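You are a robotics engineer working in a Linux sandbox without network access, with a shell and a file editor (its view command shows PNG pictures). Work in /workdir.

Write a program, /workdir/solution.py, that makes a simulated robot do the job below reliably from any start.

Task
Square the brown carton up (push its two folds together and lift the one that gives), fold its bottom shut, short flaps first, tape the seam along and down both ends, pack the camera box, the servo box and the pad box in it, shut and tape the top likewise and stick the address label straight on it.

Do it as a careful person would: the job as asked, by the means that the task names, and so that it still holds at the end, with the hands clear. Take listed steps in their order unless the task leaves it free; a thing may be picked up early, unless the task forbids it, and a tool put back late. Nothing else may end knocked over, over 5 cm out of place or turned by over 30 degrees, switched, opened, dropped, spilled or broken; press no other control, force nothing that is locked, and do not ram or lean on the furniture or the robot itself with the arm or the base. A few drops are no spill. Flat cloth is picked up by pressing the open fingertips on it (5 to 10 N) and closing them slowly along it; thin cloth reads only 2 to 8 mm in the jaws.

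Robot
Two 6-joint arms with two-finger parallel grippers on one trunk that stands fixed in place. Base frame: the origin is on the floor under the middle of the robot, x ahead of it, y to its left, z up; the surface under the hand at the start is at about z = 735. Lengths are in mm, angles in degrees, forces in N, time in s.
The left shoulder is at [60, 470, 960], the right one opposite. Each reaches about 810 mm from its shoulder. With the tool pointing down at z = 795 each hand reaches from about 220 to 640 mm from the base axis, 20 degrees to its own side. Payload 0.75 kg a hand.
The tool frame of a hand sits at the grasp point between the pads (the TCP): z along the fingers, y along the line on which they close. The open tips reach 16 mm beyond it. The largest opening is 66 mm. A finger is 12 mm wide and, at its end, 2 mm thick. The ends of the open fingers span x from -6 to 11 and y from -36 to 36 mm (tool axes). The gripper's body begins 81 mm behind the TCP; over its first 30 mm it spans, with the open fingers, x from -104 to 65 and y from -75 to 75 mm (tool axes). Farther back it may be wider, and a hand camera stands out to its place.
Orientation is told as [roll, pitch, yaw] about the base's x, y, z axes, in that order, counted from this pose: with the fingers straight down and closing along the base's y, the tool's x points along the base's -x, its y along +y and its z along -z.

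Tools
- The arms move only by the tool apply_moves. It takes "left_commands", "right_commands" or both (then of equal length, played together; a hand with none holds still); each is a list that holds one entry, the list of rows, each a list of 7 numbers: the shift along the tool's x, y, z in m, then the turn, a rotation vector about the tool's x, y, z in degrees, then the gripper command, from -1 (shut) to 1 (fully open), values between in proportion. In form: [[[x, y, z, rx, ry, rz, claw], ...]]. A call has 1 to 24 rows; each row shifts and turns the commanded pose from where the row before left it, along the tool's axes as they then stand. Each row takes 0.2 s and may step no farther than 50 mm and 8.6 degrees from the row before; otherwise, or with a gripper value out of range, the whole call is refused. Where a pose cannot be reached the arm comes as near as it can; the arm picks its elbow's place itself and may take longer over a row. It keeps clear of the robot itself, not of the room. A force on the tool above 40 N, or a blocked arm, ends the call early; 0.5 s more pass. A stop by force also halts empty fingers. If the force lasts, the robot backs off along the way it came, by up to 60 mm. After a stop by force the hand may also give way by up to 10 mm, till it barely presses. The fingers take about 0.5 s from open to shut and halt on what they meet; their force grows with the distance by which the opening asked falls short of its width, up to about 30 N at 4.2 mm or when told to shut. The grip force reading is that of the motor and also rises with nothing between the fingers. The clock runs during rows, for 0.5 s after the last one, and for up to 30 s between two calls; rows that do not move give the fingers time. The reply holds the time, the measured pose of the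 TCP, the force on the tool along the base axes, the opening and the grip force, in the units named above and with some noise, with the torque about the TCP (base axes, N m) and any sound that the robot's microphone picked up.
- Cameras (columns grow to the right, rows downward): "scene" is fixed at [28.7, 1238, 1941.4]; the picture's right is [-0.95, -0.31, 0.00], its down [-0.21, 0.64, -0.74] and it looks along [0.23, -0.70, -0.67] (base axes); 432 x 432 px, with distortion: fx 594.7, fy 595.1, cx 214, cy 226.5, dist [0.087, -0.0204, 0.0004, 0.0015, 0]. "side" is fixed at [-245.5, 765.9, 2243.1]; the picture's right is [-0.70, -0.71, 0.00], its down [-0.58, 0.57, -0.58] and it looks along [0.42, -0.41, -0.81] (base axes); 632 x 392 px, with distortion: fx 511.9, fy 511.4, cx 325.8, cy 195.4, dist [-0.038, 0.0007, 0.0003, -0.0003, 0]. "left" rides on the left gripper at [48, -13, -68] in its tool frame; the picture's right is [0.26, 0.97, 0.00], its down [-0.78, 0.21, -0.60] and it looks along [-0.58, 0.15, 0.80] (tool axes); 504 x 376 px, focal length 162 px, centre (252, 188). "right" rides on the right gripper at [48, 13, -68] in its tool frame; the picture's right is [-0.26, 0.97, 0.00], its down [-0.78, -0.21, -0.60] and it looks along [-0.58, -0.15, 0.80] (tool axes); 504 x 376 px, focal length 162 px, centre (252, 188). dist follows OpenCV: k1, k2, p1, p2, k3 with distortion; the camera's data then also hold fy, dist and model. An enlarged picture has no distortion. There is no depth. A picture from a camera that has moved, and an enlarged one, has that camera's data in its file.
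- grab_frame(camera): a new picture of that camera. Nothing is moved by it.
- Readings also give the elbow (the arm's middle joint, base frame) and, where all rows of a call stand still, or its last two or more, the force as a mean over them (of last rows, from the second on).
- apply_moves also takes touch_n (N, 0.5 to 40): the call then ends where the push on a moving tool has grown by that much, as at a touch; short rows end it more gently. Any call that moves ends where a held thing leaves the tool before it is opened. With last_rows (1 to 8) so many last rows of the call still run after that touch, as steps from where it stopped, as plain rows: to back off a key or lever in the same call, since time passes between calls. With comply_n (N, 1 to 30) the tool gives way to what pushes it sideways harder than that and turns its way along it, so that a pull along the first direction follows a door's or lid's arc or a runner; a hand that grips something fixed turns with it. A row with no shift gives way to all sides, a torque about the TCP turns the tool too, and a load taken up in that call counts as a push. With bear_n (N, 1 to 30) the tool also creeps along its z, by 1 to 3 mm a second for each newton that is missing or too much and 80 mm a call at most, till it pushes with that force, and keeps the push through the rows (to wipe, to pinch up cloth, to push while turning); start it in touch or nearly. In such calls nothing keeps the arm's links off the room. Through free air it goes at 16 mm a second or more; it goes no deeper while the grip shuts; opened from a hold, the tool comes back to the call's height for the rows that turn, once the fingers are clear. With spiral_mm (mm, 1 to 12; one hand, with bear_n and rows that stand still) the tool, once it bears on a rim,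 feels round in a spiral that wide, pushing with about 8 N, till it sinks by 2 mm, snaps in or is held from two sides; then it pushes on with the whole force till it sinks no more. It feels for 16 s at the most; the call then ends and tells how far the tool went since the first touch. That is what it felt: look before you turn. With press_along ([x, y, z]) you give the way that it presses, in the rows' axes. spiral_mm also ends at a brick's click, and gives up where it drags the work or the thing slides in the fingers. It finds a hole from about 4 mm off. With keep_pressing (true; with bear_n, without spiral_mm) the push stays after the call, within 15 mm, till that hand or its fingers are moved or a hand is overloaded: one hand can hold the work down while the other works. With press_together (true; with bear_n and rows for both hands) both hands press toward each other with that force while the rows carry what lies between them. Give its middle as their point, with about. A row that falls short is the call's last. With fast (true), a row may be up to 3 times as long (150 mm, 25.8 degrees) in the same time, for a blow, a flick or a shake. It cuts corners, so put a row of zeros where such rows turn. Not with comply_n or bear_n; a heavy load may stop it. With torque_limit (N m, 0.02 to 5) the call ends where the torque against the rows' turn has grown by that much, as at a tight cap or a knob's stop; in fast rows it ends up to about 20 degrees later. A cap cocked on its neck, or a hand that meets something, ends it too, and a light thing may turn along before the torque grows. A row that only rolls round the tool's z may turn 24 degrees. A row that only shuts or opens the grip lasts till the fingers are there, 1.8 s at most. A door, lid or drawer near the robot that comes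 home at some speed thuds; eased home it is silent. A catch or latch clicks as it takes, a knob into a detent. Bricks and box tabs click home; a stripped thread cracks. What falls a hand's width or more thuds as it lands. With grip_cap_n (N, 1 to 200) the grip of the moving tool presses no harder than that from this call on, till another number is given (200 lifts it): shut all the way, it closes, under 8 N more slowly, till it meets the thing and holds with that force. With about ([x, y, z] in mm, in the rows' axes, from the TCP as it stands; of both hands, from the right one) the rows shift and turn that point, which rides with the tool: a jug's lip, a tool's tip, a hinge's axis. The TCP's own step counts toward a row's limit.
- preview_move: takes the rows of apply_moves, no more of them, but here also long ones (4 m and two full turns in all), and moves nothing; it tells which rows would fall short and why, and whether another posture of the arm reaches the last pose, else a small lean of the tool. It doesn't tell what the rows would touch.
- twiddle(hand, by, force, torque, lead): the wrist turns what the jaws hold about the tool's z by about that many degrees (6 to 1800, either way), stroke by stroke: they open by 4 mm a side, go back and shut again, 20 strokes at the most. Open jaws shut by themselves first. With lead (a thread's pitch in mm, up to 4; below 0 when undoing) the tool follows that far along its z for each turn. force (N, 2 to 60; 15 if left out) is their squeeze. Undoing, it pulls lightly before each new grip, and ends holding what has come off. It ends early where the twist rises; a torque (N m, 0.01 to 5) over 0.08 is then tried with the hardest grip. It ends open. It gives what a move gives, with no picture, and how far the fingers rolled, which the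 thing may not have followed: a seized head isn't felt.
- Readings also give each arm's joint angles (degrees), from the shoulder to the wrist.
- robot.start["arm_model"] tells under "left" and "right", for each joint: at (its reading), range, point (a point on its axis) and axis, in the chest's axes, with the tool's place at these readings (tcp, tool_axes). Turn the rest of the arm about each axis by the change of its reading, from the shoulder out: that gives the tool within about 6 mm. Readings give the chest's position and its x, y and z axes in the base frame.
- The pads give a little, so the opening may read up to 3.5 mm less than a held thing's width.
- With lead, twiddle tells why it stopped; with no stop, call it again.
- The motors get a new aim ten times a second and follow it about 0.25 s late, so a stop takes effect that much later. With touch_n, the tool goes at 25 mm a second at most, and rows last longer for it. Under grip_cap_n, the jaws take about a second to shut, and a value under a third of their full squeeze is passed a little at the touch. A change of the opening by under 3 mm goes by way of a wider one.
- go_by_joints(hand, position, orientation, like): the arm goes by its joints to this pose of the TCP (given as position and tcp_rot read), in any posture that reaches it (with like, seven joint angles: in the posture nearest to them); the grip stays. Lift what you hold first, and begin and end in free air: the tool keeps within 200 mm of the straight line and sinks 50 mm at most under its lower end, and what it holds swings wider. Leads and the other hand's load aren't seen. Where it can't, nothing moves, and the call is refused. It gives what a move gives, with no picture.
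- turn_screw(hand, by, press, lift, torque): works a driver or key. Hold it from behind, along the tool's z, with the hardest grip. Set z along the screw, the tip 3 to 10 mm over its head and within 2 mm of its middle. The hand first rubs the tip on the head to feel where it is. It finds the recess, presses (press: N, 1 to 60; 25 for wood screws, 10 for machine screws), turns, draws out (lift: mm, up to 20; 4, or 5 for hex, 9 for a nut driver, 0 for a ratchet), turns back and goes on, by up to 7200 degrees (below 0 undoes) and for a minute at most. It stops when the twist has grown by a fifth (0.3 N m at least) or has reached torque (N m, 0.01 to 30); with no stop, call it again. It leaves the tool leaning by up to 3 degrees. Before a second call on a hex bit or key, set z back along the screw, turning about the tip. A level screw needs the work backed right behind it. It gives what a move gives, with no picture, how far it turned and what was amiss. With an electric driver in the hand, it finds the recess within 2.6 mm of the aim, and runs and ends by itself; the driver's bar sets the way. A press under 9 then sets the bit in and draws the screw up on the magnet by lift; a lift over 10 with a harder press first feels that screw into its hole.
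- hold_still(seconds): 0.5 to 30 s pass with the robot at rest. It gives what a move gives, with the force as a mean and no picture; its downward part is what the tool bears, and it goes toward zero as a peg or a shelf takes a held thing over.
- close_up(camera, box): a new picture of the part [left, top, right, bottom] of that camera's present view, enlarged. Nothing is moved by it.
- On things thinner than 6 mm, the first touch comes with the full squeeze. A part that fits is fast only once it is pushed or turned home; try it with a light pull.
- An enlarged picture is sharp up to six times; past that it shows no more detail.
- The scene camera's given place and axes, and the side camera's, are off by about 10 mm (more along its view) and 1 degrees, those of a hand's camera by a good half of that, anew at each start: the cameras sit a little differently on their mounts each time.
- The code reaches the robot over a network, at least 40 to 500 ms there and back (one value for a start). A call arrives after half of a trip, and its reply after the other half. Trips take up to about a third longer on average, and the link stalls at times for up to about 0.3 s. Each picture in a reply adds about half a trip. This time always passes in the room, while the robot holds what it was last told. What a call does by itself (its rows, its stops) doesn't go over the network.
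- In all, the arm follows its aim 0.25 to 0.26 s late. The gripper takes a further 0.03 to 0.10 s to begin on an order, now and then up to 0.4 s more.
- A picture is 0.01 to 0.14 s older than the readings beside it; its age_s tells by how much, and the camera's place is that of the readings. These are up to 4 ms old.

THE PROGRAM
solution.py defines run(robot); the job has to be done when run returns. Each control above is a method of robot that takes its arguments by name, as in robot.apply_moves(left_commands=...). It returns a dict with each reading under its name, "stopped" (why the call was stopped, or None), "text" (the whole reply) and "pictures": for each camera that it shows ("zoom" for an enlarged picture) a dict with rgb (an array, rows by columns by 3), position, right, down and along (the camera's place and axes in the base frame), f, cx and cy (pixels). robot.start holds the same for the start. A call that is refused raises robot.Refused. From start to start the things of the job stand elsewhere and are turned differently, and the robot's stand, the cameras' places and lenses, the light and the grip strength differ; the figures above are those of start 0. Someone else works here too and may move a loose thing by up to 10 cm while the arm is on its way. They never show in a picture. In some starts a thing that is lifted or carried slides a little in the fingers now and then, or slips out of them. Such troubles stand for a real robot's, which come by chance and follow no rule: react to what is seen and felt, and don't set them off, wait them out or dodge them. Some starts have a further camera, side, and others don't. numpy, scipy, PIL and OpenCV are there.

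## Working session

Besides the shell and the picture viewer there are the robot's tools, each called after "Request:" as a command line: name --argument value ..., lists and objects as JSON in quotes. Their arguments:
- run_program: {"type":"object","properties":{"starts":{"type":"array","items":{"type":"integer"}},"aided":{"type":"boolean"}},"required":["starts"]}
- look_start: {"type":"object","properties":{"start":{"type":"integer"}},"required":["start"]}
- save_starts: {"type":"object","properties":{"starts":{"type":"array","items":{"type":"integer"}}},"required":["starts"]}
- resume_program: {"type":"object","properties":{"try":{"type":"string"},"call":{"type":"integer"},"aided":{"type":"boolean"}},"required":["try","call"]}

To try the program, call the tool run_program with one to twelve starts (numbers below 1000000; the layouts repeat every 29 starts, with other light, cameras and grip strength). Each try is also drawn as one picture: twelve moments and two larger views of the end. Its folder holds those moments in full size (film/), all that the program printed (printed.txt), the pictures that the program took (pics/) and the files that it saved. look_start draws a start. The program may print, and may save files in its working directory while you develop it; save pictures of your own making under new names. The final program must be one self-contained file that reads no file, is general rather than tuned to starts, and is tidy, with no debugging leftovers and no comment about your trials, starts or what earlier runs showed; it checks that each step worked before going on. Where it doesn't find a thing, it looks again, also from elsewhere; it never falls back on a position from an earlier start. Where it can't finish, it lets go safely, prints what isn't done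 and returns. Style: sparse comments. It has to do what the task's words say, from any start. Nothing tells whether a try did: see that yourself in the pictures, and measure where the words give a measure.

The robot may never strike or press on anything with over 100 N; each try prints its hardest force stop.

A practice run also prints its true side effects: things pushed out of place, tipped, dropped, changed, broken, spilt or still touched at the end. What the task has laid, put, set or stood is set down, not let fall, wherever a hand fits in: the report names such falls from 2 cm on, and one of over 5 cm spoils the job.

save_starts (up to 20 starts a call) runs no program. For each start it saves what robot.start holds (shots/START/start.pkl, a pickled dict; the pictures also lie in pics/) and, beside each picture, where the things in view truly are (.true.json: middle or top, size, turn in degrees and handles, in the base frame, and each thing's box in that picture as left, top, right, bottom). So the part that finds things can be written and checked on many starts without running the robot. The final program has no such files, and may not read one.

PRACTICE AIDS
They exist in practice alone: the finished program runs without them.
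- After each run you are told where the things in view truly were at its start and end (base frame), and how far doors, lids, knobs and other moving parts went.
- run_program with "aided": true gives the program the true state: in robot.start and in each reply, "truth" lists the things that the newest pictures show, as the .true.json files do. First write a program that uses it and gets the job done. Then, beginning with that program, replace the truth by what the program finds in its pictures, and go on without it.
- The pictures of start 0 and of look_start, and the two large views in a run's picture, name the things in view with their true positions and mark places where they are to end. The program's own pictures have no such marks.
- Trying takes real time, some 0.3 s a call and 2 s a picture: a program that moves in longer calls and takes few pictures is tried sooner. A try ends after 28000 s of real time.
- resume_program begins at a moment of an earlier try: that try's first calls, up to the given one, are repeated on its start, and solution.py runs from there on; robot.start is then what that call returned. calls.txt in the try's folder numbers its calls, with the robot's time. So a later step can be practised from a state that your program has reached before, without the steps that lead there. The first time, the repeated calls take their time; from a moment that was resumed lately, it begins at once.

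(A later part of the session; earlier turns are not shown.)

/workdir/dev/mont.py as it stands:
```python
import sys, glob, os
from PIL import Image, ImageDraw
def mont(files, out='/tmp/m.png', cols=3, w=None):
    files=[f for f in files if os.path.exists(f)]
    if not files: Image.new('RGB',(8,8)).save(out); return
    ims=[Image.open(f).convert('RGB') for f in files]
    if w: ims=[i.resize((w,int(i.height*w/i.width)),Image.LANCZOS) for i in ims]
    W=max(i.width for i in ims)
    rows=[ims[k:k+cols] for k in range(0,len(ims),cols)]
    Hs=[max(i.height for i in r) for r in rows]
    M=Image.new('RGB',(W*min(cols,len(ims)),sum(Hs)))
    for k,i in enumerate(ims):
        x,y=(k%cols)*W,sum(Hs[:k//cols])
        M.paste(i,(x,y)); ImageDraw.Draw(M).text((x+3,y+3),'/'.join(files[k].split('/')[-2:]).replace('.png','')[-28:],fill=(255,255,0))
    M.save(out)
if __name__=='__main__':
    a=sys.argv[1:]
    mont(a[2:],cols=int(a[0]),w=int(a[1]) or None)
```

```bash
cd /workdir; cat dev/src/a_geometry.py; grep -n "GUN" dev/src/b_vision.py dev/src/d_poses.py
```

```text
"""Makes up a carton, packs three boxes in it, tapes it shut and labels it. Units: mm, degrees, N."""
import re
from contextlib import suppress
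from itertools import accumulate, compress, product
from typing import Callable, NamedTuple

import cv2
import numpy as np
from scipy import ndimage
from scipy.spatial.transform import Rotation

LEFT, RIGHT = 'left', 'right'
SIDE = {LEFT: 1, RIGHT: -1}
OTHER = {LEFT: RIGHT, RIGHT: LEFT}
EX, EY, EZ = np.eye(3)
ZERO = np.zeros(3)
TABLE = 735.0
norm = np.linalg.norm


class Trouble(Exception):
    """A step did not go as planned."""


class Refusal(Trouble):
    """The robot turned a call down, and nothing moved."""


# ---------------------------------------------------------------- geometry

def vec(*values):
    return np.array(values, float)


def unit(v):
    return v / norm(v)


def sin(angle):
    return np.sin(np.radians(angle))


def cos(angle):
    return np.cos(np.radians(angle))


def level(heading):
    return vec(cos(heading), sin(heading), 0)


def heading(v):
    return np.degrees(np.arctan2(v[1], v[0]))


def wrap(angle, period=360):
    return (angle + period / 2) % period - period / 2


def turn(rotation_vector):
    return cv2.Rodrigues(np.radians(rotation_vector))[0]


def turn_between(R0, R1):
    return np.degrees(Rotation.from_matrix(R0.T @ R1).as_rotvec())


def leaning(direction, angle):
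    """Straight down, swung toward a level direction."""
    return direction * sin(angle) - EZ * cos(angle)


def aim(z, x):
    y = unit(np.cross(z, x))
    return np.c_[np.cross(y, unit(z)), y, unit(z)]


class Frame(NamedTuple):
    """A level frame with the axes e (along) and w (across, to the left of e)."""
    x: float
    y: float
    yaw: float
    z: float = TABLE

    @property
    def e(self):
        return level(self.yaw)

    @property
    def w(self):
        return level(self.yaw + 90)

    @property
    def R(self):
        return turn(self.yaw * EZ)

    def at(self, along=0, across=0, up=0):
        return vec(self.x, self.y, self.z + up) + along * self.e + across * self.w

    def shifted(self, along, across=0, yaw=0):
        return Frame(*self.at(along, across)[:2], self.yaw + yaw, self.z)

    def raised(self, up):
        return self._replace(z=self.z + up)

    def toward(self, other, share):
        return Frame(*(vec(*self) + share * (vec(*other) - vec(*self))))

    def near(self, other, mm, degrees):
        return np.hypot(self.x - other.x, self.y - other.y) < mm and abs(wrap(self.yaw - other.yaw, 180)) < degrees


class Pose(NamedTuple):
    """Where a hand is to be, its opening (None keeps it) and the force that it is to exert."""
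    hand: str
    p: np.ndarray
    R: np.ndarray
    jaw: float = None
    push: np.ndarray = ZERO

    def moved(self, shift):
        return self._replace(p=self.p + shift, push=ZERO)

    def toward(self, other, share):
        swing = share * turn_between(self.R, other.R)
        return Pose(self.hand, self.p + share * (other.p - self.p), self.R @ turn(swing))

    def strides(self, other, mm, degrees):
        return max(norm(other.p - self.p) / mm, norm(turn_between(self.R, other.R)) / degrees)

    def opened(self, jaw):
        return self._replace(jaw=jaw)


TIP = vec(2.5, 0, 16)


def fingertip(hand, point, R, normal=ZERO, jaw=0, force=0):
    """The pose whose fingertips touch a surface with this outward normal."""
    stand_off = 5.1 * abs(normal @ R[:, 0]) + 2 * abs(normal @ R[:, 1])
    return Pose(hand, point + stand_off * normal - R @ TIP, R, jaw, -force * normal)


# ---------------------------------------------------------------- kinematics

UPPER_ARM, FOREARM, HAND = vec(59.55, 0, 300), 300.0, 200.0
LOWEST, HIGHEST = vec(-175, -104, 2, -175, -105, -175), vec(175, 70, 178, 175, 126, 175)
FLANGE = np.array([EZ, EY, -EX])
DOWN = np.diag([-1.0, 1.0, -1.0])


def shoulder(hand):
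    return vec(60, 470 * SIDE[hand], 960)


def chain(hand, q):
    """The tool's place and axes, and the axis and a pivot of each joint."""
    mirror = -SIDE[hand]
    R1 = turn(mirror * q[0] * EZ)
    R3 = R1 @ turn((q[1] + q[2] - 90) * EY)
    R4 = R3 @ turn(mirror * q[3] * EX)
    R6 = R4 @ turn(q[4] * EY) @ turn(mirror * q[5] * EX)
    base = shoulder(hand)
    elbow = base + R1 @ turn(q[1] * EY) @ UPPER_ARM
    wrist = elbow + FOREARM * R3[:, 0]
    axes = np.array([mirror * EZ, R1[:, 1], R1[:, 1], mirror * R3[:, 0], R4[:, 1], mirror * R6[:, 0]])
    return wrist + HAND * R6[:, 0], R6 @ FLANGE, axes, np.array([base, base, elbow, wrist, wrist, wrist])


def forward(hand, q):
    return Pose(hand, *chain(hand, q)[:2])


def wrist_reach(pose):
    return pose.p - HAND * pose.R[:, 2] - shoulder(pose.hand)


def postures(pose):
    """Both sets of joint angles that give a pose; out of reach, the arm is stretched toward it."""
    mirror, reach, upper = -SIDE[pose.hand], wrist_reach(pose), norm(UPPER_ARM)
    out, yaw = norm(reach[:2]), heading(reach)
    corner = (upper ** 2 + reach @ reach - FOREARM ** 2) / (2 * upper * norm(reach))
    lean = heading((reach[2], out)) - np.degrees(np.arccos(np.clip(corner, -1, 1)))
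    slope = lean + wrap(heading((reach[2] - upper * cos(lean), out - upper * sin(lean))) - lean)
    lift = lean - heading(UPPER_ARM[::-2])
    M = (turn(yaw * EZ) @ turn((slope - 90) * EY)).T @ pose.R @ FLANGE.T
    twist, roll = heading((-M[2, 0], M[1, 0])), heading(M[0, :0:-1])
    bend = np.degrees(np.arccos(np.clip(M[0, 0], -1, 1)))
    return [vec(mirror * yaw, lift, slope - lift, mirror * wrap(twist + flip), sign * bend, mirror * wrap(roll + flip))
            for flip, sign in ((0, 1), (180, -1))]


def inverse(pose, near):
    options = postures(pose)
    for q in options:
        q[3:] = near[3:] + wrap(q[3:] - near[3:])
    return min(options, key=lambda q: np.abs(q - near).sum())


def headroom(q):
    return min((q - LOWEST).min(), (HIGHEST - q).min())


def waypoints(path):
    steps = [path[0]]
    for a, b in zip(path, path[1:]):
        count = int(a.strides(b, 60, 15)) + 1
        steps += [a.toward(b, t) for t in np.arange(1, count + 1) / count]
    return steps


def follow(q, steps):
    """The postures that an arm goes through along poses."""
    return list(accumulate(steps, lambda near, pose: inverse(pose, near), initial=q))[1:]


def easiest_posture(path):
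    """How far a path of poses keeps from joint limits and singularities, and the posture to begin it in."""
    steps = waypoints(path)
    slack = min(40, *((600 - norm(wrist_reach(pose))) / 2 for pose in steps))
    rated = [(min(slack, *(min(headroom(q), abs(q[4]) - 5) for q in follow(first, steps))), first)
             for first in postures(path[0])]
    return max(rated, key=lambda r: r[0])


def easiest(options, legs):
    """The first option that leaves the arms enough freedom, or else the most; legs gives its poses for one or both."""
    return max(options, key=lambda option: min(18, *(easiest_posture(path)[0] for path in zip(*legs(option)))))


def within_reach(pose, axis=None, limit=588):
    """Leans the hand about its fingertips, if need be about a given axis, till the arm reaches it."""
    tip = pose.p + pose.R @ TIP
    for _ in range(45):
        reach = wrist_reach(pose)
        if norm(reach) < limit:
            break
        about = np.cross(pose.R[:, 2], reach)
        R = turn(unit(about) if axis is None else np.sign(about @ axis) * axis) @ pose.R
        pose = pose._replace(p=tip - R @ TIP, R=R)
    return pose


def torques(axes, pivots, point, force):
    return (axes * np.cross(point - pivots, force)).sum(1) / 1000


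def levers(hand, q):
    """The joint torques of a unit weight each at the elbow, the wrist and the gripper."""
    p, R, axes, pivots = chain(hand, q)
    masses = (pivots[2], 2), (pivots[3], 3), (p - R @ vec(10, 0, 100), 6)
    return sum(torques(axes, pivots, point, -EZ) * (np.arange(6) < joints) for point, joints in masses)


dev/src/b_vision.py:85:GUN_HEIGHT, LABEL_HEIGHT = TABLE + 29, TABLE + 75
dev/src/b_vision.py:86:GUN_HANDLE = [upright(block(129, 20.5, 28, 14), -87, -17, -1.4), upright(block(2, 20.6, 1, 1.7), -150.6, -17, 12.2)]
dev/src/b_vision.py:87:GUN_HUB, GUN_REEL = upright(disc(38.3, 3, 4), 38, 10.5, 23.4), upright(disc(55, 50, 6), 38, 10.5, 0)
dev/src/b_vision.py:88:GUN_RED = [GUN_HANDLE[0], upright(block(4, 20.6, 28.1, 3), -149.6, -17, -1.4), GUN_HUB]
dev/src/b_vision.py:89:GUN_BODY = [GUN_HANDLE[0], upright(disc(53, 58, 12), 38, 10.5, 0), upright(block(75, 45, 56, 12), 116.5, -40, 0)]
dev/src/b_vision.py:90:GUN_GRIP, GUN_ROLLER, GUN_NOSE = vec(-35, -16.5, -6), vec(142, -49, 0), vec(150, -49, -29)
dev/src/b_vision.py:91:GUN_IN_HAND = np.diag([1.0, -1.0, -1.0])
dev/src/b_vision.py:180:GUN_LOOK = Look(red, red, neither(red, black))
dev/src/b_vision.py:181:HELD_GUN = [(GUN_HANDLE + [part], Look(colour, colour, neither(colour, glare)))
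dev/src/b_vision.py:182:            for part, colour in ((GUN_HUB, rosy), (GUN_REEL, either(rosy, brown)))]
dev/src/d_poses.py:22:         'tape gun': Kind([GUN_RED], GUN_BODY, GUN_HEIGHT, GUN_LOOK, range(-180, 180, 10), RIGHT),
dev/src/d_poses.py:213:GUN_GRIPPED = Grip(GUN_IN_HAND, -GUN_IN_HAND @ GUN_GRIP)
dev/src/d_poses.py:214:GUN_WEIGHT = 4.2
dev/src/d_poses.py:231:    nose, down = true.p + true.R @ GUN_NOSE - TIP, true.pose(RIGHT, rest.R, rest.at(up=up))
dev/src/d_poses.py:239:    pose = grip.pose(RIGHT, R, on_top(rim, along, 0, up) - R @ GUN_ROLLER)
```

```bash
cd /workdir; cat dev/src/c_motion.py; cat dev/hook.py
```

```text
# ---------------------------------------------------------------- motion

GIVE = vec(.35, .28, .12, .8, .3, 4)  # degrees per N m
DETOURS = (12, 0), (25, 0), (12, 25), (25, 25), (25, 50), (40, 50)


def claw(opening):
    return float(np.clip(opening / 33 - 1, -1, 1))


def between(q0, q1, step):
    count = int(np.abs(q1 - q0).max() / step) + 1
    return [q0 + t * (q1 - q0) for t in np.arange(1, count + 1) / count]


class Arm:
    """Turns true joint angles into commands that allow for the joints' offsets, sag and friction."""

    def __init__(self, hand, rig):
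        self.hand, self.rig = hand, rig
        self.jaw, self.weight, self.contact = 66, 0, TIP
        self.way = np.zeros(6)

    def restart(self, q, command):
        self.q, self.command, self.trim, self.push = q, command, np.zeros(6), ZERO

    @property
    def goal(self):
        return forward(self.hand, self.q)._replace(jaw=self.jaw, push=self.push)

    def solve(self, pose, near):
        q = inverse(pose, near)
        if headroom(q) < 0 or norm(forward(self.hand, q).p - pose.p) > 2:
            raise Trouble(f'the {self.hand} hand cannot reach {pose.p.round()}')
        return q

    def corrected(self):
        p, R, axes, pivots = chain(self.hand, self.q)
        own, load = levers(self.hand, self.q), torques(axes, pivots, p + 60 * R[:, 0], -self.weight * EZ)
        sag = own * vec(0, 1.05, .5, 5, 3, 0) + vec(.04, .2, .1, 0, -.08, .1) + GIVE * load
        friction = vec(.22, .4 + .75 * abs(own[1]) + .13 * abs(load[1]), .5, .22, .32, .3)
        lead = GIVE * torques(axes, pivots, p + R @ self.contact, self.push)
        q = self.q - self.rig[self.hand][6:] - sag + friction * self.way + self.trim + lead
        return np.clip(q, LOWEST + .3, HIGHEST - .3)

    def row(self, q, jaw, push):
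        self.way = np.clip(self.way + (q - self.q) / .15, -1, 1)
        self.trim *= np.exp(-np.abs(q - self.q) / 10)
        self.q, self.jaw, self.push = q, jaw, push
        was, to = self.command, forward(self.hand, self.corrected())
        shift, swing = was.R.T @ (to.p - was.p), turn_between(was.R, to.R)
        shift, swing = shift / max(1, norm(shift) / 49.5), swing / max(1, norm(swing) / 8.55)
        self.command = Pose(self.hand, was.p + was.R @ shift, was.R @ turn(swing))
        return [*(shift / 1000).tolist(), *swing.tolist(), claw(jaw)]


class Body:
    """The robot's arms and cameras."""

    def __init__(self, robot):
        self.robot, self.reply, self.heard = robot, robot.start, []
        pictures = robot.start['pictures']
        self.rig = Rig(dict.fromkeys([*SIDE, *pictures]))
        self.fixed = [View(self.rig, camera, pictures[camera]) for camera in pictures if camera not in SIDE]
        self.arms = {hand: Arm(hand, self.rig) for hand in SIDE}
        self.restart()

    def call(self, control, **arguments):
        try:
            reply = getattr(self.robot, control)(**arguments)
        except self.robot.Refused as refusal:
            raise Refusal(str(refusal))
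        self.reply = {**self.reply, **reply}
        for sounds in re.findall(r'heard: (.*)', reply['text']):
            self.heard += re.findall(r'\w+', sounds)
        return reply

    def reading(self, hand):
        R = Rotation.from_euler('xyz', self.reply[hand + '_tcp_rot'], degrees=True).as_matrix() @ DOWN
        return Pose(hand, vec(*self.reply[hand + '_position']), R)

    def read_joints(self, hand):
        return inverse(self.reading(hand), np.delete(vec(*self.reply[hand + '_joint angles']), 2))

    def joints(self, hand):
        return self.read_joints(hand) + self.rig[hand][6:]

    def pose(self, hand):
        return forward(hand, self.joints(hand))

    def opening(self, hand):
        return self.reply[hand + '_opening']

    def restart(self):
        for hand, arm in self.arms.items():
            arm.restart(self.joints(hand), self.reading(hand))

    def check(self, hands):
        if self.reply['stopped']:
            self.restart()
            raise Trouble(self.reply['stopped'])
        for hand in hands:
            if norm(self.pose(hand).p - self.arms[hand].goal.p) > 35:
                raise Trouble(f'the {hand} hand is held back')

    def send(self, tracks, **options):
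        for i in range(0, max(map(len, tracks.values())), 24):
            rows = {hand + '_commands': [[self.arms[hand].row(*step) for step in track[i:i + 24]]]
                    for hand, track in tracks.items()}
            self.call('apply_moves', **rows, **options)
            self.check(tracks)

    def go(self, *legs, speed=150):
        """Moves in straight lines; a leg is one pose, or a list of one for each hand."""
        legs = [[leg] if isinstance(leg, Pose) else leg for leg in legs]
        now = {pose.hand: self.arms[pose.hand].goal for leg in legs for pose in leg}
        joints, tracks = {hand: self.arms[hand].q for hand in now}, {hand: [] for hand in now}
        for leg in legs:
            to = {**now, **{pose.hand: pose.opened(now[pose.hand].jaw) if pose.jaw is None else pose for pose in leg}}
            count = 1 + int(max(max(was.strides(to[hand], .2 * speed, min(7, speed / 12)),
                                    norm(to[hand].push - was.push) / 4) for hand, was in now.items()))
            for t in np.arange(1, count + 1) / count:
                solved = {hand: self.arms[hand].solve(now[hand].toward(to[hand], t), joints[hand]) for hand in now}
                rows = 1 + int(max(np.abs(solved[hand] - joints[hand]).max() for hand in now) / 10)
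                for (hand, was), k in product(now.items(), np.arange(1, rows + 1) / rows):
                    push = was.push + t * (to[hand].push - was.push)
                    tracks[hand].append((joints[hand] + k * (solved[hand] - joints[hand]), to[hand].jaw, push))
                joints = solved
            now = to
        self.send(tracks)

    def swing(self, hand, *stops):
        """Moves by the joints through postures, smoothly enough for a load."""
        track = [self.arms[hand].q]
        for q in stops:
            poses = [forward(hand, track[-1] + t * (q - track[-1])) for t in np.linspace(0, 1, 9)]
            rows = 8 * max(a.strides(b, 40, 7.5) for a, b in zip(poses, poses[1:]))
            track += between(track[-1], q, min(10, np.abs(q - track[-1]).max() / (rows + 1) + .01))
        self.send({hand: [(q, self.arms[hand].jaw, ZERO) for q in track[1:]]})

    def jump(self, hand, q):
        arm = self.arms[hand]
        was = dict(vars(arm))
        arm.way = np.sign(q - self.joints(hand))
        arm.restart(q, None)
        like = arm.corrected()
        arm.command = forward(hand, like)
        angles = Rotation.from_matrix(arm.command.R @ DOWN).as_euler('xyz', degrees=True)
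        try:
            self.call('go_by_joints', hand=hand, position=arm.command.p.tolist(), orientation=angles.tolist(),
                      like=np.insert(like, 2, 0).tolist())
        except Refusal:
            vars(arm).update(was)
            return False
        self.check([hand])
        return True

    def travel(self, hand, goal, gap):
        """Moves the empty hand to a posture, by a detour where the direct way passes too near to things."""
        arm, other = self.arms[hand], self.arms[OTHER[hand]].goal
        start, other_hand = arm.q, placed(GRIPPER, other.R, other.p)

        def room(joints):
            points = np.vstack([hand_points(forward(hand, q).opened(arm.jaw)) for q in joints])
            return min(gap(points).min(), distance(other_hand, points).min() - 15, points[:, 2].min() - TABLE)

        routes = [[goal]] + [[q - vec(out, lift, 0, 0, 0, 0) for q in (start, goal)] + [goal] for lift, out in DETOURS]
        wanted, rated = min(30, .8 * room([start, goal]) - 2), []
        for route in routes:
            rated.append((room([q for a, b in zip([start] + route, route) for q in between(a, b, 4)]), route))
            if rated[-1][0] >= wanted:
                break
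        for stop in max(rated, key=lambda r: r[0])[1]:
            there = np.abs(stop - arm.q).max() < .5
            for stride in 100, 360, 40:
                there = there or all(self.jump(hand, q) for q in between(arm.q, stop, stride))
            if not there:
                self.swing(hand, stop)

    def trim(self, *hands):
        """Lets the next moves make up for what the free hands now lack of their goals."""
        for hand in hands:
            self.arms[hand].trim += .9 * (self.arms[hand].q - self.joints(hand))

    def jaws(self, hand, opening, **options):
        arm = self.arms[hand]
        self.send({hand: [(arm.q, opening, arm.push)] * 4}, **options)
        return self.opening(hand)

    def wait(self, seconds):
        self.call('hold_still', seconds=seconds)

    def view(self, hand):
        picture = self.call('grab_frame', camera=hand)['pictures'][hand]
        return View(self.rig, hand, picture, self.read_joints(hand))

    def look(self, point, radius, hands=SIDE):
        """Views from the hands, and of the place from each fixed camera that has it in its picture."""
        views = [self.view(hand) for hand in hands]
        for wide in self.fixed:
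            wide.place(np.zeros(6))
            pixel, depth = wide.project(point)
            low, high = (np.clip(pixel + k * radius * wide.focal / depth, 0, wide.size) for k in (-1, 1))
            if (high - low).min() > 30:
                zoom = self.call('close_up', camera=wide.camera, box=[int(v) for v in (*low, *high)])
                views.append(View(self.rig, wide.camera, zoom['pictures']['zoom']))
        return views




# ---- development wrapper ----
import pickle, traceback, time, json
from PIL import Image
np.set_printoptions(precision=1, suppress=True, linewidth=220)
def log(*a):
    with open('log.txt', 'a') as f: print(*a, file=f)
def short(v):
    if isinstance(v, Frame): return '(%.0f %.0f %.1f)' % v[:3]
    if isinstance(v, np.ndarray): return str(v)
    return str(v)
STATE = dict(n=0, pics=0, T={})
_call = Body.call
def call(self, control, **kw):
    t = time.time()
    try: r = _call(self, control, **kw)
    except Trouble as e: log('   REFUSED', control, str(e)[:200]); raise
    STATE['n'] += 1
    for th in r.get('truth') or []: STATE['T'][th['name'].replace('brown carton ', '')] = dict(th, n=STATE['n'])
    if control in ('apply_moves', 'go_by_joints'):
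        hands = [kw['hand']] if 'hand' in kw else [h for h in SIDE if h + '_commands' in kw]
        heard = re.findall(r'heard: (.*)', r['text']); s = ''
        for h in hands:
            p, g = self.pose(h), self.arms[h].goal
            s += ' %s %s e%s r%.1f F%s o%.1f' % (h[0], g.p.round().astype(int), p.p - g.p, norm(turn_between(p.R, g.R)), np.round(r[h + '_force']).astype(int), self.opening(h))
        log('  .', STATE['n'], '%.0fs' % r['time_s'], control[0], s, ('HEARD ' + ','.join(heard)) if heard else '', ('STOP ' + r['stopped'][:150]) if r['stopped'] else '', ('REACH ' + ' '.join(l for l in r['text'].split('\n') if 'reach' in l)[:160]) if 'reach' in r['text'] else '')
    return r
Body.call = call
def truth(name):
    T = STATE['T']; t = T.get({'carton': 'brown carton', 'tape gun': 'red tape gun', 'label': 'address label'}.get(name, name))
    if not t or STATE['n'] - t['n'] > 6: return ''
    out = 'TRUE %s %s tilt %s' % (t['centre'], t['yaw'], t['tilt'])
    if name == 'carton':
        if t['tilt'] > 60 and 'left wall' in T:
            yaw = t['yaw']; sg = -1 if yaw > 45 else 1; f = Frame(*t['centre'][:2], yaw - 180 * (sg < 0)); th = T['left wall']['now']
            out = 'TRUE (%.0f %.0f %.0f) z%.0f' % (*f.at(sg * 76.75 * cos(th), 76.75 * sin(th))[:2], f.yaw, t['centre'][2])
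        out += ' ' + ' '.join('%s%s=%.0f' % (k[0], k.split()[1][0].upper(), v['now']) for k, v in sorted(T.items()) if 'now' in v and 'punch' not in k and (abs(v['now']) > 2 and 'flap' in k or k == 'left wall') and STATE['n'] - v['n'] < 7)
    return out
_fit = fit
def fit(views, shape, look, guess, spread, *a):
    x, support = _fit(views, shape, look, guess, spread, *a)
    STATE.setdefault('fits', []).append((views, shape(x), look, support, x))
    if len(views) < 9: log('     fit', x, (support * 100).astype(int))
    else: log('     fit', x, (support * 100).astype(int), views[0].rig.values)
    return x, support
def picture(tag):
    fits = STATE.pop('fits', [])
    if not fits: return
    views, parts, look, support, x = max([f for f in fits if f[0] is fits[-1][0]], key=lambda f: f[3].sum())
    ims = []
    for v in views[:4]:
        k = 480 / v.size[0]; im = cv2.resize(np.clip(v.rgb, 0, 255).astype('u1'), None, fx=k, fy=k, interpolation=cv2.INTER_AREA)
        v.place(np.zeros(6)); i, uv, n, z = v.outline(parts); ok = v.match(parts, look, 3)[0]
        for j, p in zip(i, uv): cv2.circle(im, tuple((((p + .5) * k - .5) * 16).astype(int).tolist()), 16, (0, 255, 0) if j in ok else (255, 0, 255), -1, cv2.LINE_AA, 4)
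        ims.append(np.pad(im[:480], ((0, max(0, 480 - len(im))), (0, 0), (0, 0))))
    Image.fromarray(np.hstack(ims)).save('v%04d_%s.jpg' % (STATE['n'], tag.replace(' ', '_')), quality=85)
def traced(cls, method, show):
    f = getattr(cls, method)
    def g(self, *a, **k):
        try: out = f(self, *a, **k)
        except Trouble as e:
            log('   TROUBLE in', method, str(e)[:200]); picture(method + '_failed'); raise
        show(self, out, *a); return out
    setattr(cls, method, g)
traced(Workplace, 'find', lambda s, o, name, *a: (log('   find', name, short(o), truth(name)), picture(name)))
traced(Workplace, 'locate', lambda s, o, *a: (log('   locate', short(o), np.array(s.flaps), truth('carton')), picture('carton')))
traced(Workplace, 'locate_lying', lambda s, o, *a: (log('   lying', short(o), '%.1f' % s.shear, truth('carton')), picture('lying')))
traced(Workplace, 'gun_grip', lambda s, o, *a: (log('   in_hand', 'sag %.1f' % sag(o), o.p, 'force', s.reply['right_gripper_force'], [f[3].round(2).tolist() for f in STATE.get('fits', [])][-12:]), picture('inhand')))
traced(Job, 'label_on', lambda s, o, *a: (log('   label_on', o, truth('label')), picture('label')))
traced(Job, 'calibrate', lambda s, o: (log('   calibrated', short(s.places['carton']), truth('carton')), picture('cal')))
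traced(Job, 'survey', lambda s, o: log('   plan', short(s.station), short(s.gun_rest), 'edge', s.bench.edge))
for _n in ('plan_flat', 'plan_box'):
    def _w(f, n):
        def g(*a):
            o = f(*a); log('   ' + n, a[1] if n == 'plan_box' else '', short(o)); return o
        return g
    globals()[_n] = _w(globals()[_n], _n)
_sc = strip_contrast
def strip_contrast(view, *a):
    o = _sc(view, *a); STATE.setdefault('sc', []).append(int(o * 1000)); return o
traced(Job, 'is_taped', lambda s, o: log('   is_taped', o, np.reshape(STATE.pop('sc', [0] * 5), (5, -1)).tolist()))
traced(Job, 'is_bottom_up', lambda s, o: log('   is_bottom_up', o, np.reshape(STATE.pop('sc', [0] * 5), (5, -1)).tolist()))
traced(Workplace, 'come_to_carton', lambda s, o, *a: (log('   come_to', short(s.carton), STATE['fits'][-1][4] if STATE.get('fits') else '', STATE['fits'][-1][3].round(2).tolist() if STATE.get('fits') else ''), picture('come')))
_ip = Job.is_packed
def is_packed(self, name):
    rim = self.carton; v = self.view(LEFT); floor = vec(*[rim.at(*at, FLOOR + 32 - rim.z) for at in product(range(-100, 101, 5), range(-65, 66, 5))])
    log('   packed shares', name, {k: round(float(KINDS[k].look.colour(v.colours(floor)).mean()), 3) for k in BOXES}); Image.fromarray(v.rgb.astype('u1')).save('v%04d_packed.jpg' % STATE['n'])
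    view, self.view = self.view, lambda hand: v
    try: return _ip(self, name)
    finally: del self.view
Job.is_packed = is_packed
import os
def slow(n, cams=(), point=None, radius=200):
    """split moves into n-row calls, with pictures"""
    send = Body.send
    def g(self, tracks):
        for i in range(0, max(map(len, tracks.values())), n):
            send(self, {h: t[i:i + n] for h, t in tracks.items()})
            ims = []
            for c in cams:
                if c in SIDE: ims.append(self.view(c).rgb)
            if any(c not in SIDE for c in cams): ims += [v.rgb for v in self.look(point if point is not None else self.pose(list(tracks)[-1]).p, radius, ()) if v.camera in cams]
            if ims:
                Image.fromarray(np.hstack([cv2.resize(np.clip(im, 0, 255).astype('u1'), (int(im.shape[1] * 376 / im.shape[0]), 376)) for im in ims])).save('s%04d.jpg' % STATE['n'], quality=85)
                log('      ', truth('carton'))
    Body.send = g
    return lambda: setattr(Body, 'send', send)
def run(robot):
    job = Job(robot); first = 0
    if RESUME:
        ck = pickle.load(open(RESUME, 'rb')); first = ck.pop('_i'); STATE['n'] = ck.pop('_n')
        job.rig.slots, job.rig.spread, job.rig.values = ck.pop('_rig')
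        job.fixed = []
        for d in ck.pop('_fixed'): v = View.__new__(View); vars(v).update(d, rig=job.rig); job.fixed.append(v)
        for h, d in ck.pop('_arms').items(): d['command'] = Pose(*d['command']); vars(job.arms[h]).update(d)
        b = ck.pop('_bench'); job.bench.field, job.bench.edge = b[:2]; job.bench.bulk = {}
        for k, parts in b[2].items():
            job.bench.bulk[k] = []
            for d, R, t in parts: s = Solid.__new__(Solid); vars(s).update(d); job.bench.bulk[k].append((s, R, t))
        un = lambda v: Frame(*v[1:]) if isinstance(v, tuple) and len(v) and isinstance(v[0], str) and v[0] == 'F' else {k: un(x) for k, x in v.items()} if isinstance(v, dict) else v
        vars(job).update(un(ck))
        job.held = {h: (n, Grip(*g) if isinstance(g, tuple) else g) for h, (n, g) in job.held.items()}
    steps = job.steps()
    for i, (name, step, *args) in list(enumerate(steps))[first:LAST + 1]:
        log('===== %d %s, call %d, %.0fs, cpu %.0f' % (i, name, STATE['n'], job.reply['time_s'], time.process_time()))
        def logged(*a):
            try: return step(*a)
            except Trouble as e: log('   TROUBLE', str(e)[:200], [f'{f.name}:{f.lineno}' for f in traceback.extract_tb(e.__traceback__)][1:4]); picture('trouble'); raise
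        try: job.attempt(logged, *args) if RETRY else logged(*args)
        except Trouble: log('===== FAILED', name); return
        except Exception: log('===== CRASH', traceback.format_exc()); return
        picture('end%d' % i)
        pk = lambda v: ('F', *map(float, v)) if isinstance(v, Frame) else {k: pk(x) for k, x in v.items()} if isinstance(v, dict) else v
        ck = pk({k: v for k, v in vars(job).items() if k not in ('robot', 'reply', 'rig', 'fixed', 'arms', 'bench', 'carton_views')})
        ck['held'] = {h: (n, tuple(g) if isinstance(g, Grip) else g) for h, (n, g) in job.held.items()}
        ck.update(_i=i + 1, _n=STATE['n'], _rig=(job.rig.slots, job.rig.spread, job.rig.values), _fixed=[{k: x for k, x in vars(v).items() if k != 'rig'} for v in job.fixed],
                  _arms={h: {k: tuple(x) if k == 'command' else x for k, x in vars(a).items() if k != 'rig'} for h, a in job.arms.items()},
                  _bench=(job.bench.field.astype('f4'), job.bench.edge, {k: [(vars(s), R, t) for s, R, t in p] for k, p in job.bench.bulk.items()}))
        pickle.dump(ck, open('ck_%02d.pkl' % (i + 1), 'wb'))
    log('===== END call %d, %.0fs' % (STATE['n'], job.reply['time_s']))
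```

```bash
cd /workdir; sed -n 195,262p dev/src/d_poses.py; sed -n 1,100p dev/src/b_vision.py; cat dev/pl.py
```

```text
    return dabbing(rim, 28, 48, up, force)


class Grip(NamedTuple):
    """A held thing's axes and origin in the tool's frame."""
    R: np.ndarray
    p: np.ndarray

    def pose(self, hand, R, origin, jaw=None):
        """The hand's pose that gives the thing these axes and this origin."""
        tool = R @ self.R.T
        return Pose(hand, origin - tool @ self.p, tool, jaw)

    def slid(self, x, z, pitch, twist=0):
        R = turn(vec(0, pitch, twist))
        return Grip(R @ self.R, R @ self.p + vec(x, 0, z))


GUN_GRIPPED = Grip(GUN_IN_HAND, -GUN_IN_HAND @ GUN_GRIP)
GUN_WEIGHT = 4.2
# The roller's stations: along the carton, above its top, and the gun's lean.
FAR_END, NEAR_END = (145, -50, -30), (-125, -50, 56)
CUTTING = ((-145, -50, 48), (-160, -50, 38), (-175, -50, 30), (-190, -50, 24),
           (-205, -50, 20), (-220, -35, 15), (-230, -10, 10))
WRIST_OVER = vec(25, -5, 105, -25, 10, -20)


def sag(grip):
    """How far the gun's nose has tilted down in the fingers."""
    return heading(grip.R[::2, 0])


def laying_down(rest, grip, share, up=0):
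    """The upright hand, with the gun's nose on the table and a share of its sag about the fingertips still left."""
    back = turn(sag(grip) * EY)
    true = Grip(back @ grip.R, back @ (grip.p - TIP) + TIP)
    nose, down = true.p + true.R @ GUN_NOSE - TIP, true.pose(RIGHT, rest.R, rest.at(up=up))
    return down.moved(down.R @ (nose - turn(-share * max(sag(grip), 0) * EY) @ nose))


def rolling(rim, grip, along, up, lean, push=ZERO, twist=0):
    """The gun upright with its roller's axis at a place over the seam; twist makes up for the pads' give."""
    ahead = rim.e * sin(lean) - EZ * cos(lean)
    R = np.c_[ahead, np.cross(ahead, rim.w), -rim.w]
    pose = grip.pose(RIGHT, R, on_top(rim, along, 0, up) - R @ GUN_ROLLER)
    return pose._replace(R=turn(-twist * rim.w) @ pose.R, push=push)


def carried_points(pose, grip, parts):
    return edge_points(placed(placed(parts, *grip), pose.R, pose.p))


# A box's inner face along the carton, its middle across it, and the hand's lean away from the nearer wall.
SEATS = {'camera box': (5, 10, 0), 'servo box': (-7.5, -36.5, 10), 'pad box': (-9, 41.5, -10)}
FLOOR = TABLE + 2 * CARD


def box_grips(name):
    lean, height = turn(SEATS[name][2] * EY), BOXES[name][2]
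    tools = [lean @ DOWN @ turn(roll * EZ) for roll in (0, 180)]
    return [Grip(tool.T, -tool.T @ vec(0, 0, 33 - height / 2)) for tool in tools]


def packing(rim, name, grip, width):
    """From over the carton's side down to the box's seat."""
    face, across, _ = SEATS[name]
    along, seat = face + np.sign(face) * width / 2, FLOOR + BOXES[name][2] / 2 - rim.z
    places = [(-15, 120, 105), (-10, 0, 95), (.4 * along, .6 * across, seat + 66)]
# ---------------------------------------------------------------- shapes

class Solid:
    """A block or a disc about its own origin, with points and tangents along its edges."""

    def __init__(self, outline, height, step, is_round=False):
        count = len(outline)
        self.is_round = is_round
        self.corners = np.array([(x, y, z) for z in (-height / 2, height / 2) for x, y in outline])
        self.half = np.abs(self.corners).max(0)
        edges = [(k + i, k + (i + 1) % count) for k in (0, count) for i in range(count)]
        points, tangents = [], []
        for a, b in self.corners[edges + [(i, i + count) for i in range(count)]]:
            pieces = round(norm(b - a) / step)
            points += [a + (b - a) * (i + .5) / pieces for i in range(pieces)]
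            tangents += [unit(b - a)] * pieces
        self.points, self.tangents = np.array(points), np.array(tangents)

    def distance(self, points):
        beyond = np.abs(points) - self.half
        if self.is_round:
            beyond = np.stack([norm(points[..., :2], axis=-1) - self.half[0], beyond[..., 2]], -1)
        return norm(np.maximum(beyond, 0), axis=-1) + np.minimum(beyond.max(-1), 0)


def block(x, y, z, step=10):
    return Solid(vec((-x, -y), (x, -y), (x, y), (-x, y)) / 2, z, step)


def disc(radius, height, step=8):
    return Solid([radius * level(a)[:2] for a in range(0, 360, 12)], height, step, True)


def placed(parts, R, origin):
    """A shape is a list of parts: (solid, axes, middle)."""
    return [(solid, R @ axes, origin + R @ middle) for solid, axes, middle in parts]


def upright(solid, *middle):
    return solid, np.eye(3), vec(*middle)


def edge_points(parts):
    return np.vstack([solid.points @ axes.T + middle for solid, axes, middle in parts])


def distance(parts, points):
    return np.min([solid.distance((points - middle) @ axes) for solid, axes, middle in parts], 0)


CARD, FLAP, LONG, SHORT = 3.5, 76, 220, 150
END, FLANK = LONG / 2 + CARD / 2, SHORT / 2 + CARD / 2
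RIM_BOTTOM_UP, RIM_UPRIGHT = TABLE + 176.5, TABLE + 102.5
WALLS = block(LONG, CARD, 101, 12), block(SHORT, CARD, 94, 12)
FLAPS = block(LONG - 3, CARD, FLAP, 12), block(SHORT - 8, CARD, FLAP, 12)


def carton(shear, upper, lower):
    """The tube along z. Walls count anticlockwise from the long one at -y; a flap folded inward is at 90."""
    parts, corner = [], -LONG / 2 * EX - SHORT / 2 * level(shear)
    for i, direction in enumerate((0, shear, 180, 180 + shear)):
        wall, axes = WALLS[i % 2], turn(direction * EZ)
        middle = corner + axes @ vec(wall.half[0], -CARD / 2, 0)
        corner = corner + 2 * wall.half[0] * axes[:, 0]
        parts.append((wall, axes, middle))
        for end, angle in ((1, upper[i]), (-1, lower[i])):
            flap = axes @ turn(-end * angle * EX)
            parts.append((FLAPS[i % 2], flap, middle + end * (wall.half[2] * EZ + FLAP / 2 * flap[:, 2])))
    return parts


def lying_carton(x):
    """x: the middle and heading of the wall on the table, and the angle of the short walls."""
    frame, shear = Frame(*x[:3]), x[3]
    middle = frame.at(SHORT / 2 * cos(shear), 0, CARD + SHORT / 2 * sin(shear))
    return placed(carton(shear, [0] * 4, [0] * 4), np.c_[frame.e, EZ, -frame.w], middle)


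def standing_carton(x, rim):
    """x: middle, heading, shear and the angles of the upper flaps."""
    frame, lower = Frame(*x[:3], rim), 90 * (rim == RIM_UPRIGHT)
    return placed(carton(x[3], x[4:], [lower] * 4), frame.R, frame.at(up=-50.5))


GUN_HEIGHT, LABEL_HEIGHT = TABLE + 29, TABLE + 75
GUN_HANDLE = [upright(block(129, 20.5, 28, 14), -87, -17, -1.4), upright(block(2, 20.6, 1, 1.7), -150.6, -17, 12.2)]
GUN_HUB, GUN_REEL = upright(disc(38.3, 3, 4), 38, 10.5, 23.4), upright(disc(55, 50, 6), 38, 10.5, 0)
GUN_RED = [GUN_HANDLE[0], upright(block(4, 20.6, 28.1, 3), -149.6, -17, -1.4), GUN_HUB]
GUN_BODY = [GUN_HANDLE[0], upright(disc(53, 58, 12), 38, 10.5, 0), upright(block(75, 45, 56, 12), 116.5, -40, 0)]
GUN_GRIP, GUN_ROLLER, GUN_NOSE = vec(-35, -16.5, -6), vec(142, -49, 0), vec(150, -49, -29)
GUN_IN_HAND = np.diag([1.0, -1.0, -1.0])
LABEL = [upright(block(100, 76, .3, 5), 0, 0, 0)]
FEEDER = [upright(block(120, 118, 75), 33, 0, -37.5)]
STAND = [upright(block(370, 1200, 100, 100), 0, 0, 783)]
RIGHT_BASE = [upright(disc(128, 400), 60, -470, 900)]
BOXES = {'camera box': (90, 52, 34), 'servo box': (75, 45, 40), 'pad box': (65, 42, 32)}
GRIPPER = [upright(block(56, 150, 30, 20), 0, 0, -96), upright(block(17, 44, 20, 20), 56.5, 0, -80),
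           upright(block(49, 42, 40, 20), -79.5, 0, -115), upright(block(60, 70, 110, 25), 0, 0, -165)]
FINGERS = [upright(block(24, 50, 97, 25), 2.5, 0, -32.5)]
GRIPPER_POINTS = np.vstack([edge_points(GRIPPER)] + [solid.corners + middle for solid, _, middle in GRIPPER])
import sys,glob,pickle,time
sys.path.insert(0,'/tmp')
open('/tmp/sol.py','w').write(''.join(open(f).read() for f in sorted(glob.glob('/workdir/dev/src/[a-g]_*.py'))))
from sol import *
import sol
np.set_printoptions(precision=2,suppress=True,linewidth=200)
def load(pose):
    q = postures(pose)[0]
    p, R, axes, pivots = chain(RIGHT, q)
    return 6.3 * levers(RIGHT, q)[1] + torques(axes, pivots, p + 60 * R[:, 0], -GUN_WEIGHT * EZ)[1]
def benches(step=1):
    out={}
    for f in sorted(glob.glob('/workdir/runs/*/ck_%02d.pkl'%step)):
        s=int(f.split('start')[1].split('/')[0])%29
        out[s]=f
    for s,f in sorted(out.items()):
        try:
            ck=pickle.load(open(f,'rb')); b=ck['_bench']; B=Bench(); B.field,B.edge=b[:2]; B.bulk={}
            for k,parts in b[2].items():
                B.bulk[k]=[]
                for d,R,t in parts: o=Solid.__new__(Solid); vars(o).update(d); B.bulk[k].append((o,R,t))
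            yield s,B,{k:Frame(*v[1:]) for k,v in ck['places'].items()}
        except Exception as e: print(s,f,repr(e))
sh=lambda f:'(%.0f %.0f %.0f)'%f[:3]
if __name__=='__main__':
  for s,B,P in benches():
    t=time.time(); st,rest=plan_station(B,P['tape gun']); t=time.time()-t
    low=st.shifted(0,DRIFT)._replace(z=RIM_UPRIGHT)
    print(s,'edge',B.edge,'gun',sh(P['tape gun']),'label',sh(P['label']),'-> st',sh(st),'rest',sh(rest),'far %.2f near %.2f rest %.2f'%(load(rolling(low,GUN_GRIPPED,*FAR_END)),load(rolling(low,GUN_GRIPPED,*NEAR_END)),load(gripping(rest))),'gap %.0f'%B.gap(np.vstack([hand_points(gripping(rest)), edge_points(put(GUN_BODY, rest))]),'carton','tape gun',*BOXES).min(),'%.1fs'%t)
    B.bulk['carton']=standing_carton(vec(*low[:3],90,*SHUT),low.z); r=last_rests(B,P['tape gun']).beside(low,CARD)[1]; pts=np.vstack([hand_points(gripping(r)), edge_points(put(GUN_BODY, r))])
    print('      return',sh(r),'moved %.0f'%norm(r.at()-P['tape gun'].at()),'clear %.0f'%distance(B.bulk['carton'],pts).min(),'load %.2f'%load(gripping(r)))
    c=put([upright(block(LONG + 2 * CARD, SHORT + 2 * CARD, 300, 100), 0, 0, 114 - 150)], low); print('      rest clear %.0f'%distance(c,np.vstack([hand_points(gripping(rest)), edge_points(put(GUN_BODY, rest))])).min())
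```

```bash
cd /workdir; ls runs | tail -20; for r in runs/109_*; do echo $r; cat $r/printed.txt | head; done
```

```text
106_start45
106_start47
107_start31
107_start32
107_start33
107_start43
107_start46
107_start47
108_start18
108_start47
108_start5
109_start19
109_start20
109_start21
109_start22
109_start23
110_start19
111_start19
111_start23
111_start36
runs/109_start19
Trying the step again, as the tape gun has slipped out of the fingers.
Trying the step again, as the tape gun does not stay put.
Stopped, as the tape gun does not stay put. Not done: tape the top; stick the label on.
runs/109_start20
The carton is packed, taped and labelled.
runs/109_start21
The carton is packed, taped and labelled.
runs/109_start22
The carton is packed, taped and labelled.
runs/109_start23
Trying the step again, as the tape gun has slipped out of the fingers.
Trying the step again, as the tape gun does not stay put.
Stopped, as the tape gun does not stay put. Not done: tape the top; stick the label on.
```

```bash
cd /workdir; ls runs/109_start19 runs/109_start19/film runs/110_start19 | head -60; ls runs/109_start19/pics | tail -5
```

```text
runs/109_start19:
calls.txt
film
film.png
pics
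printed.txt
solution.py

runs/109_start19/film:
00_0s.png
01_36s.png
02_71s.png
03_103s.png
04_147s.png
05_209s.png
06_295s.png
07_410s.png
08_568s.png
09_666s.png
10_784s.png
11_885s.png

runs/110_start19:
calls.txt
film
film.png
log.txt
pics
printed.txt
solution.py
717_right.png
718_zoom.json
718_zoom.png
719_zoom.json
719_zoom.png
```

```bash
cd /workdir; python3 dev/mont.py 3 560 runs/109_start19/pics/717_right.png runs/109_start19/pics/718_zoom.png runs/109_start19/pics/719_zoom.png runs/109_start19/film/11_885s.png $(ls runs/109_start23/film/11_*) $(ls runs/110_start19/film/11_*)
```

```text
(no output)
```

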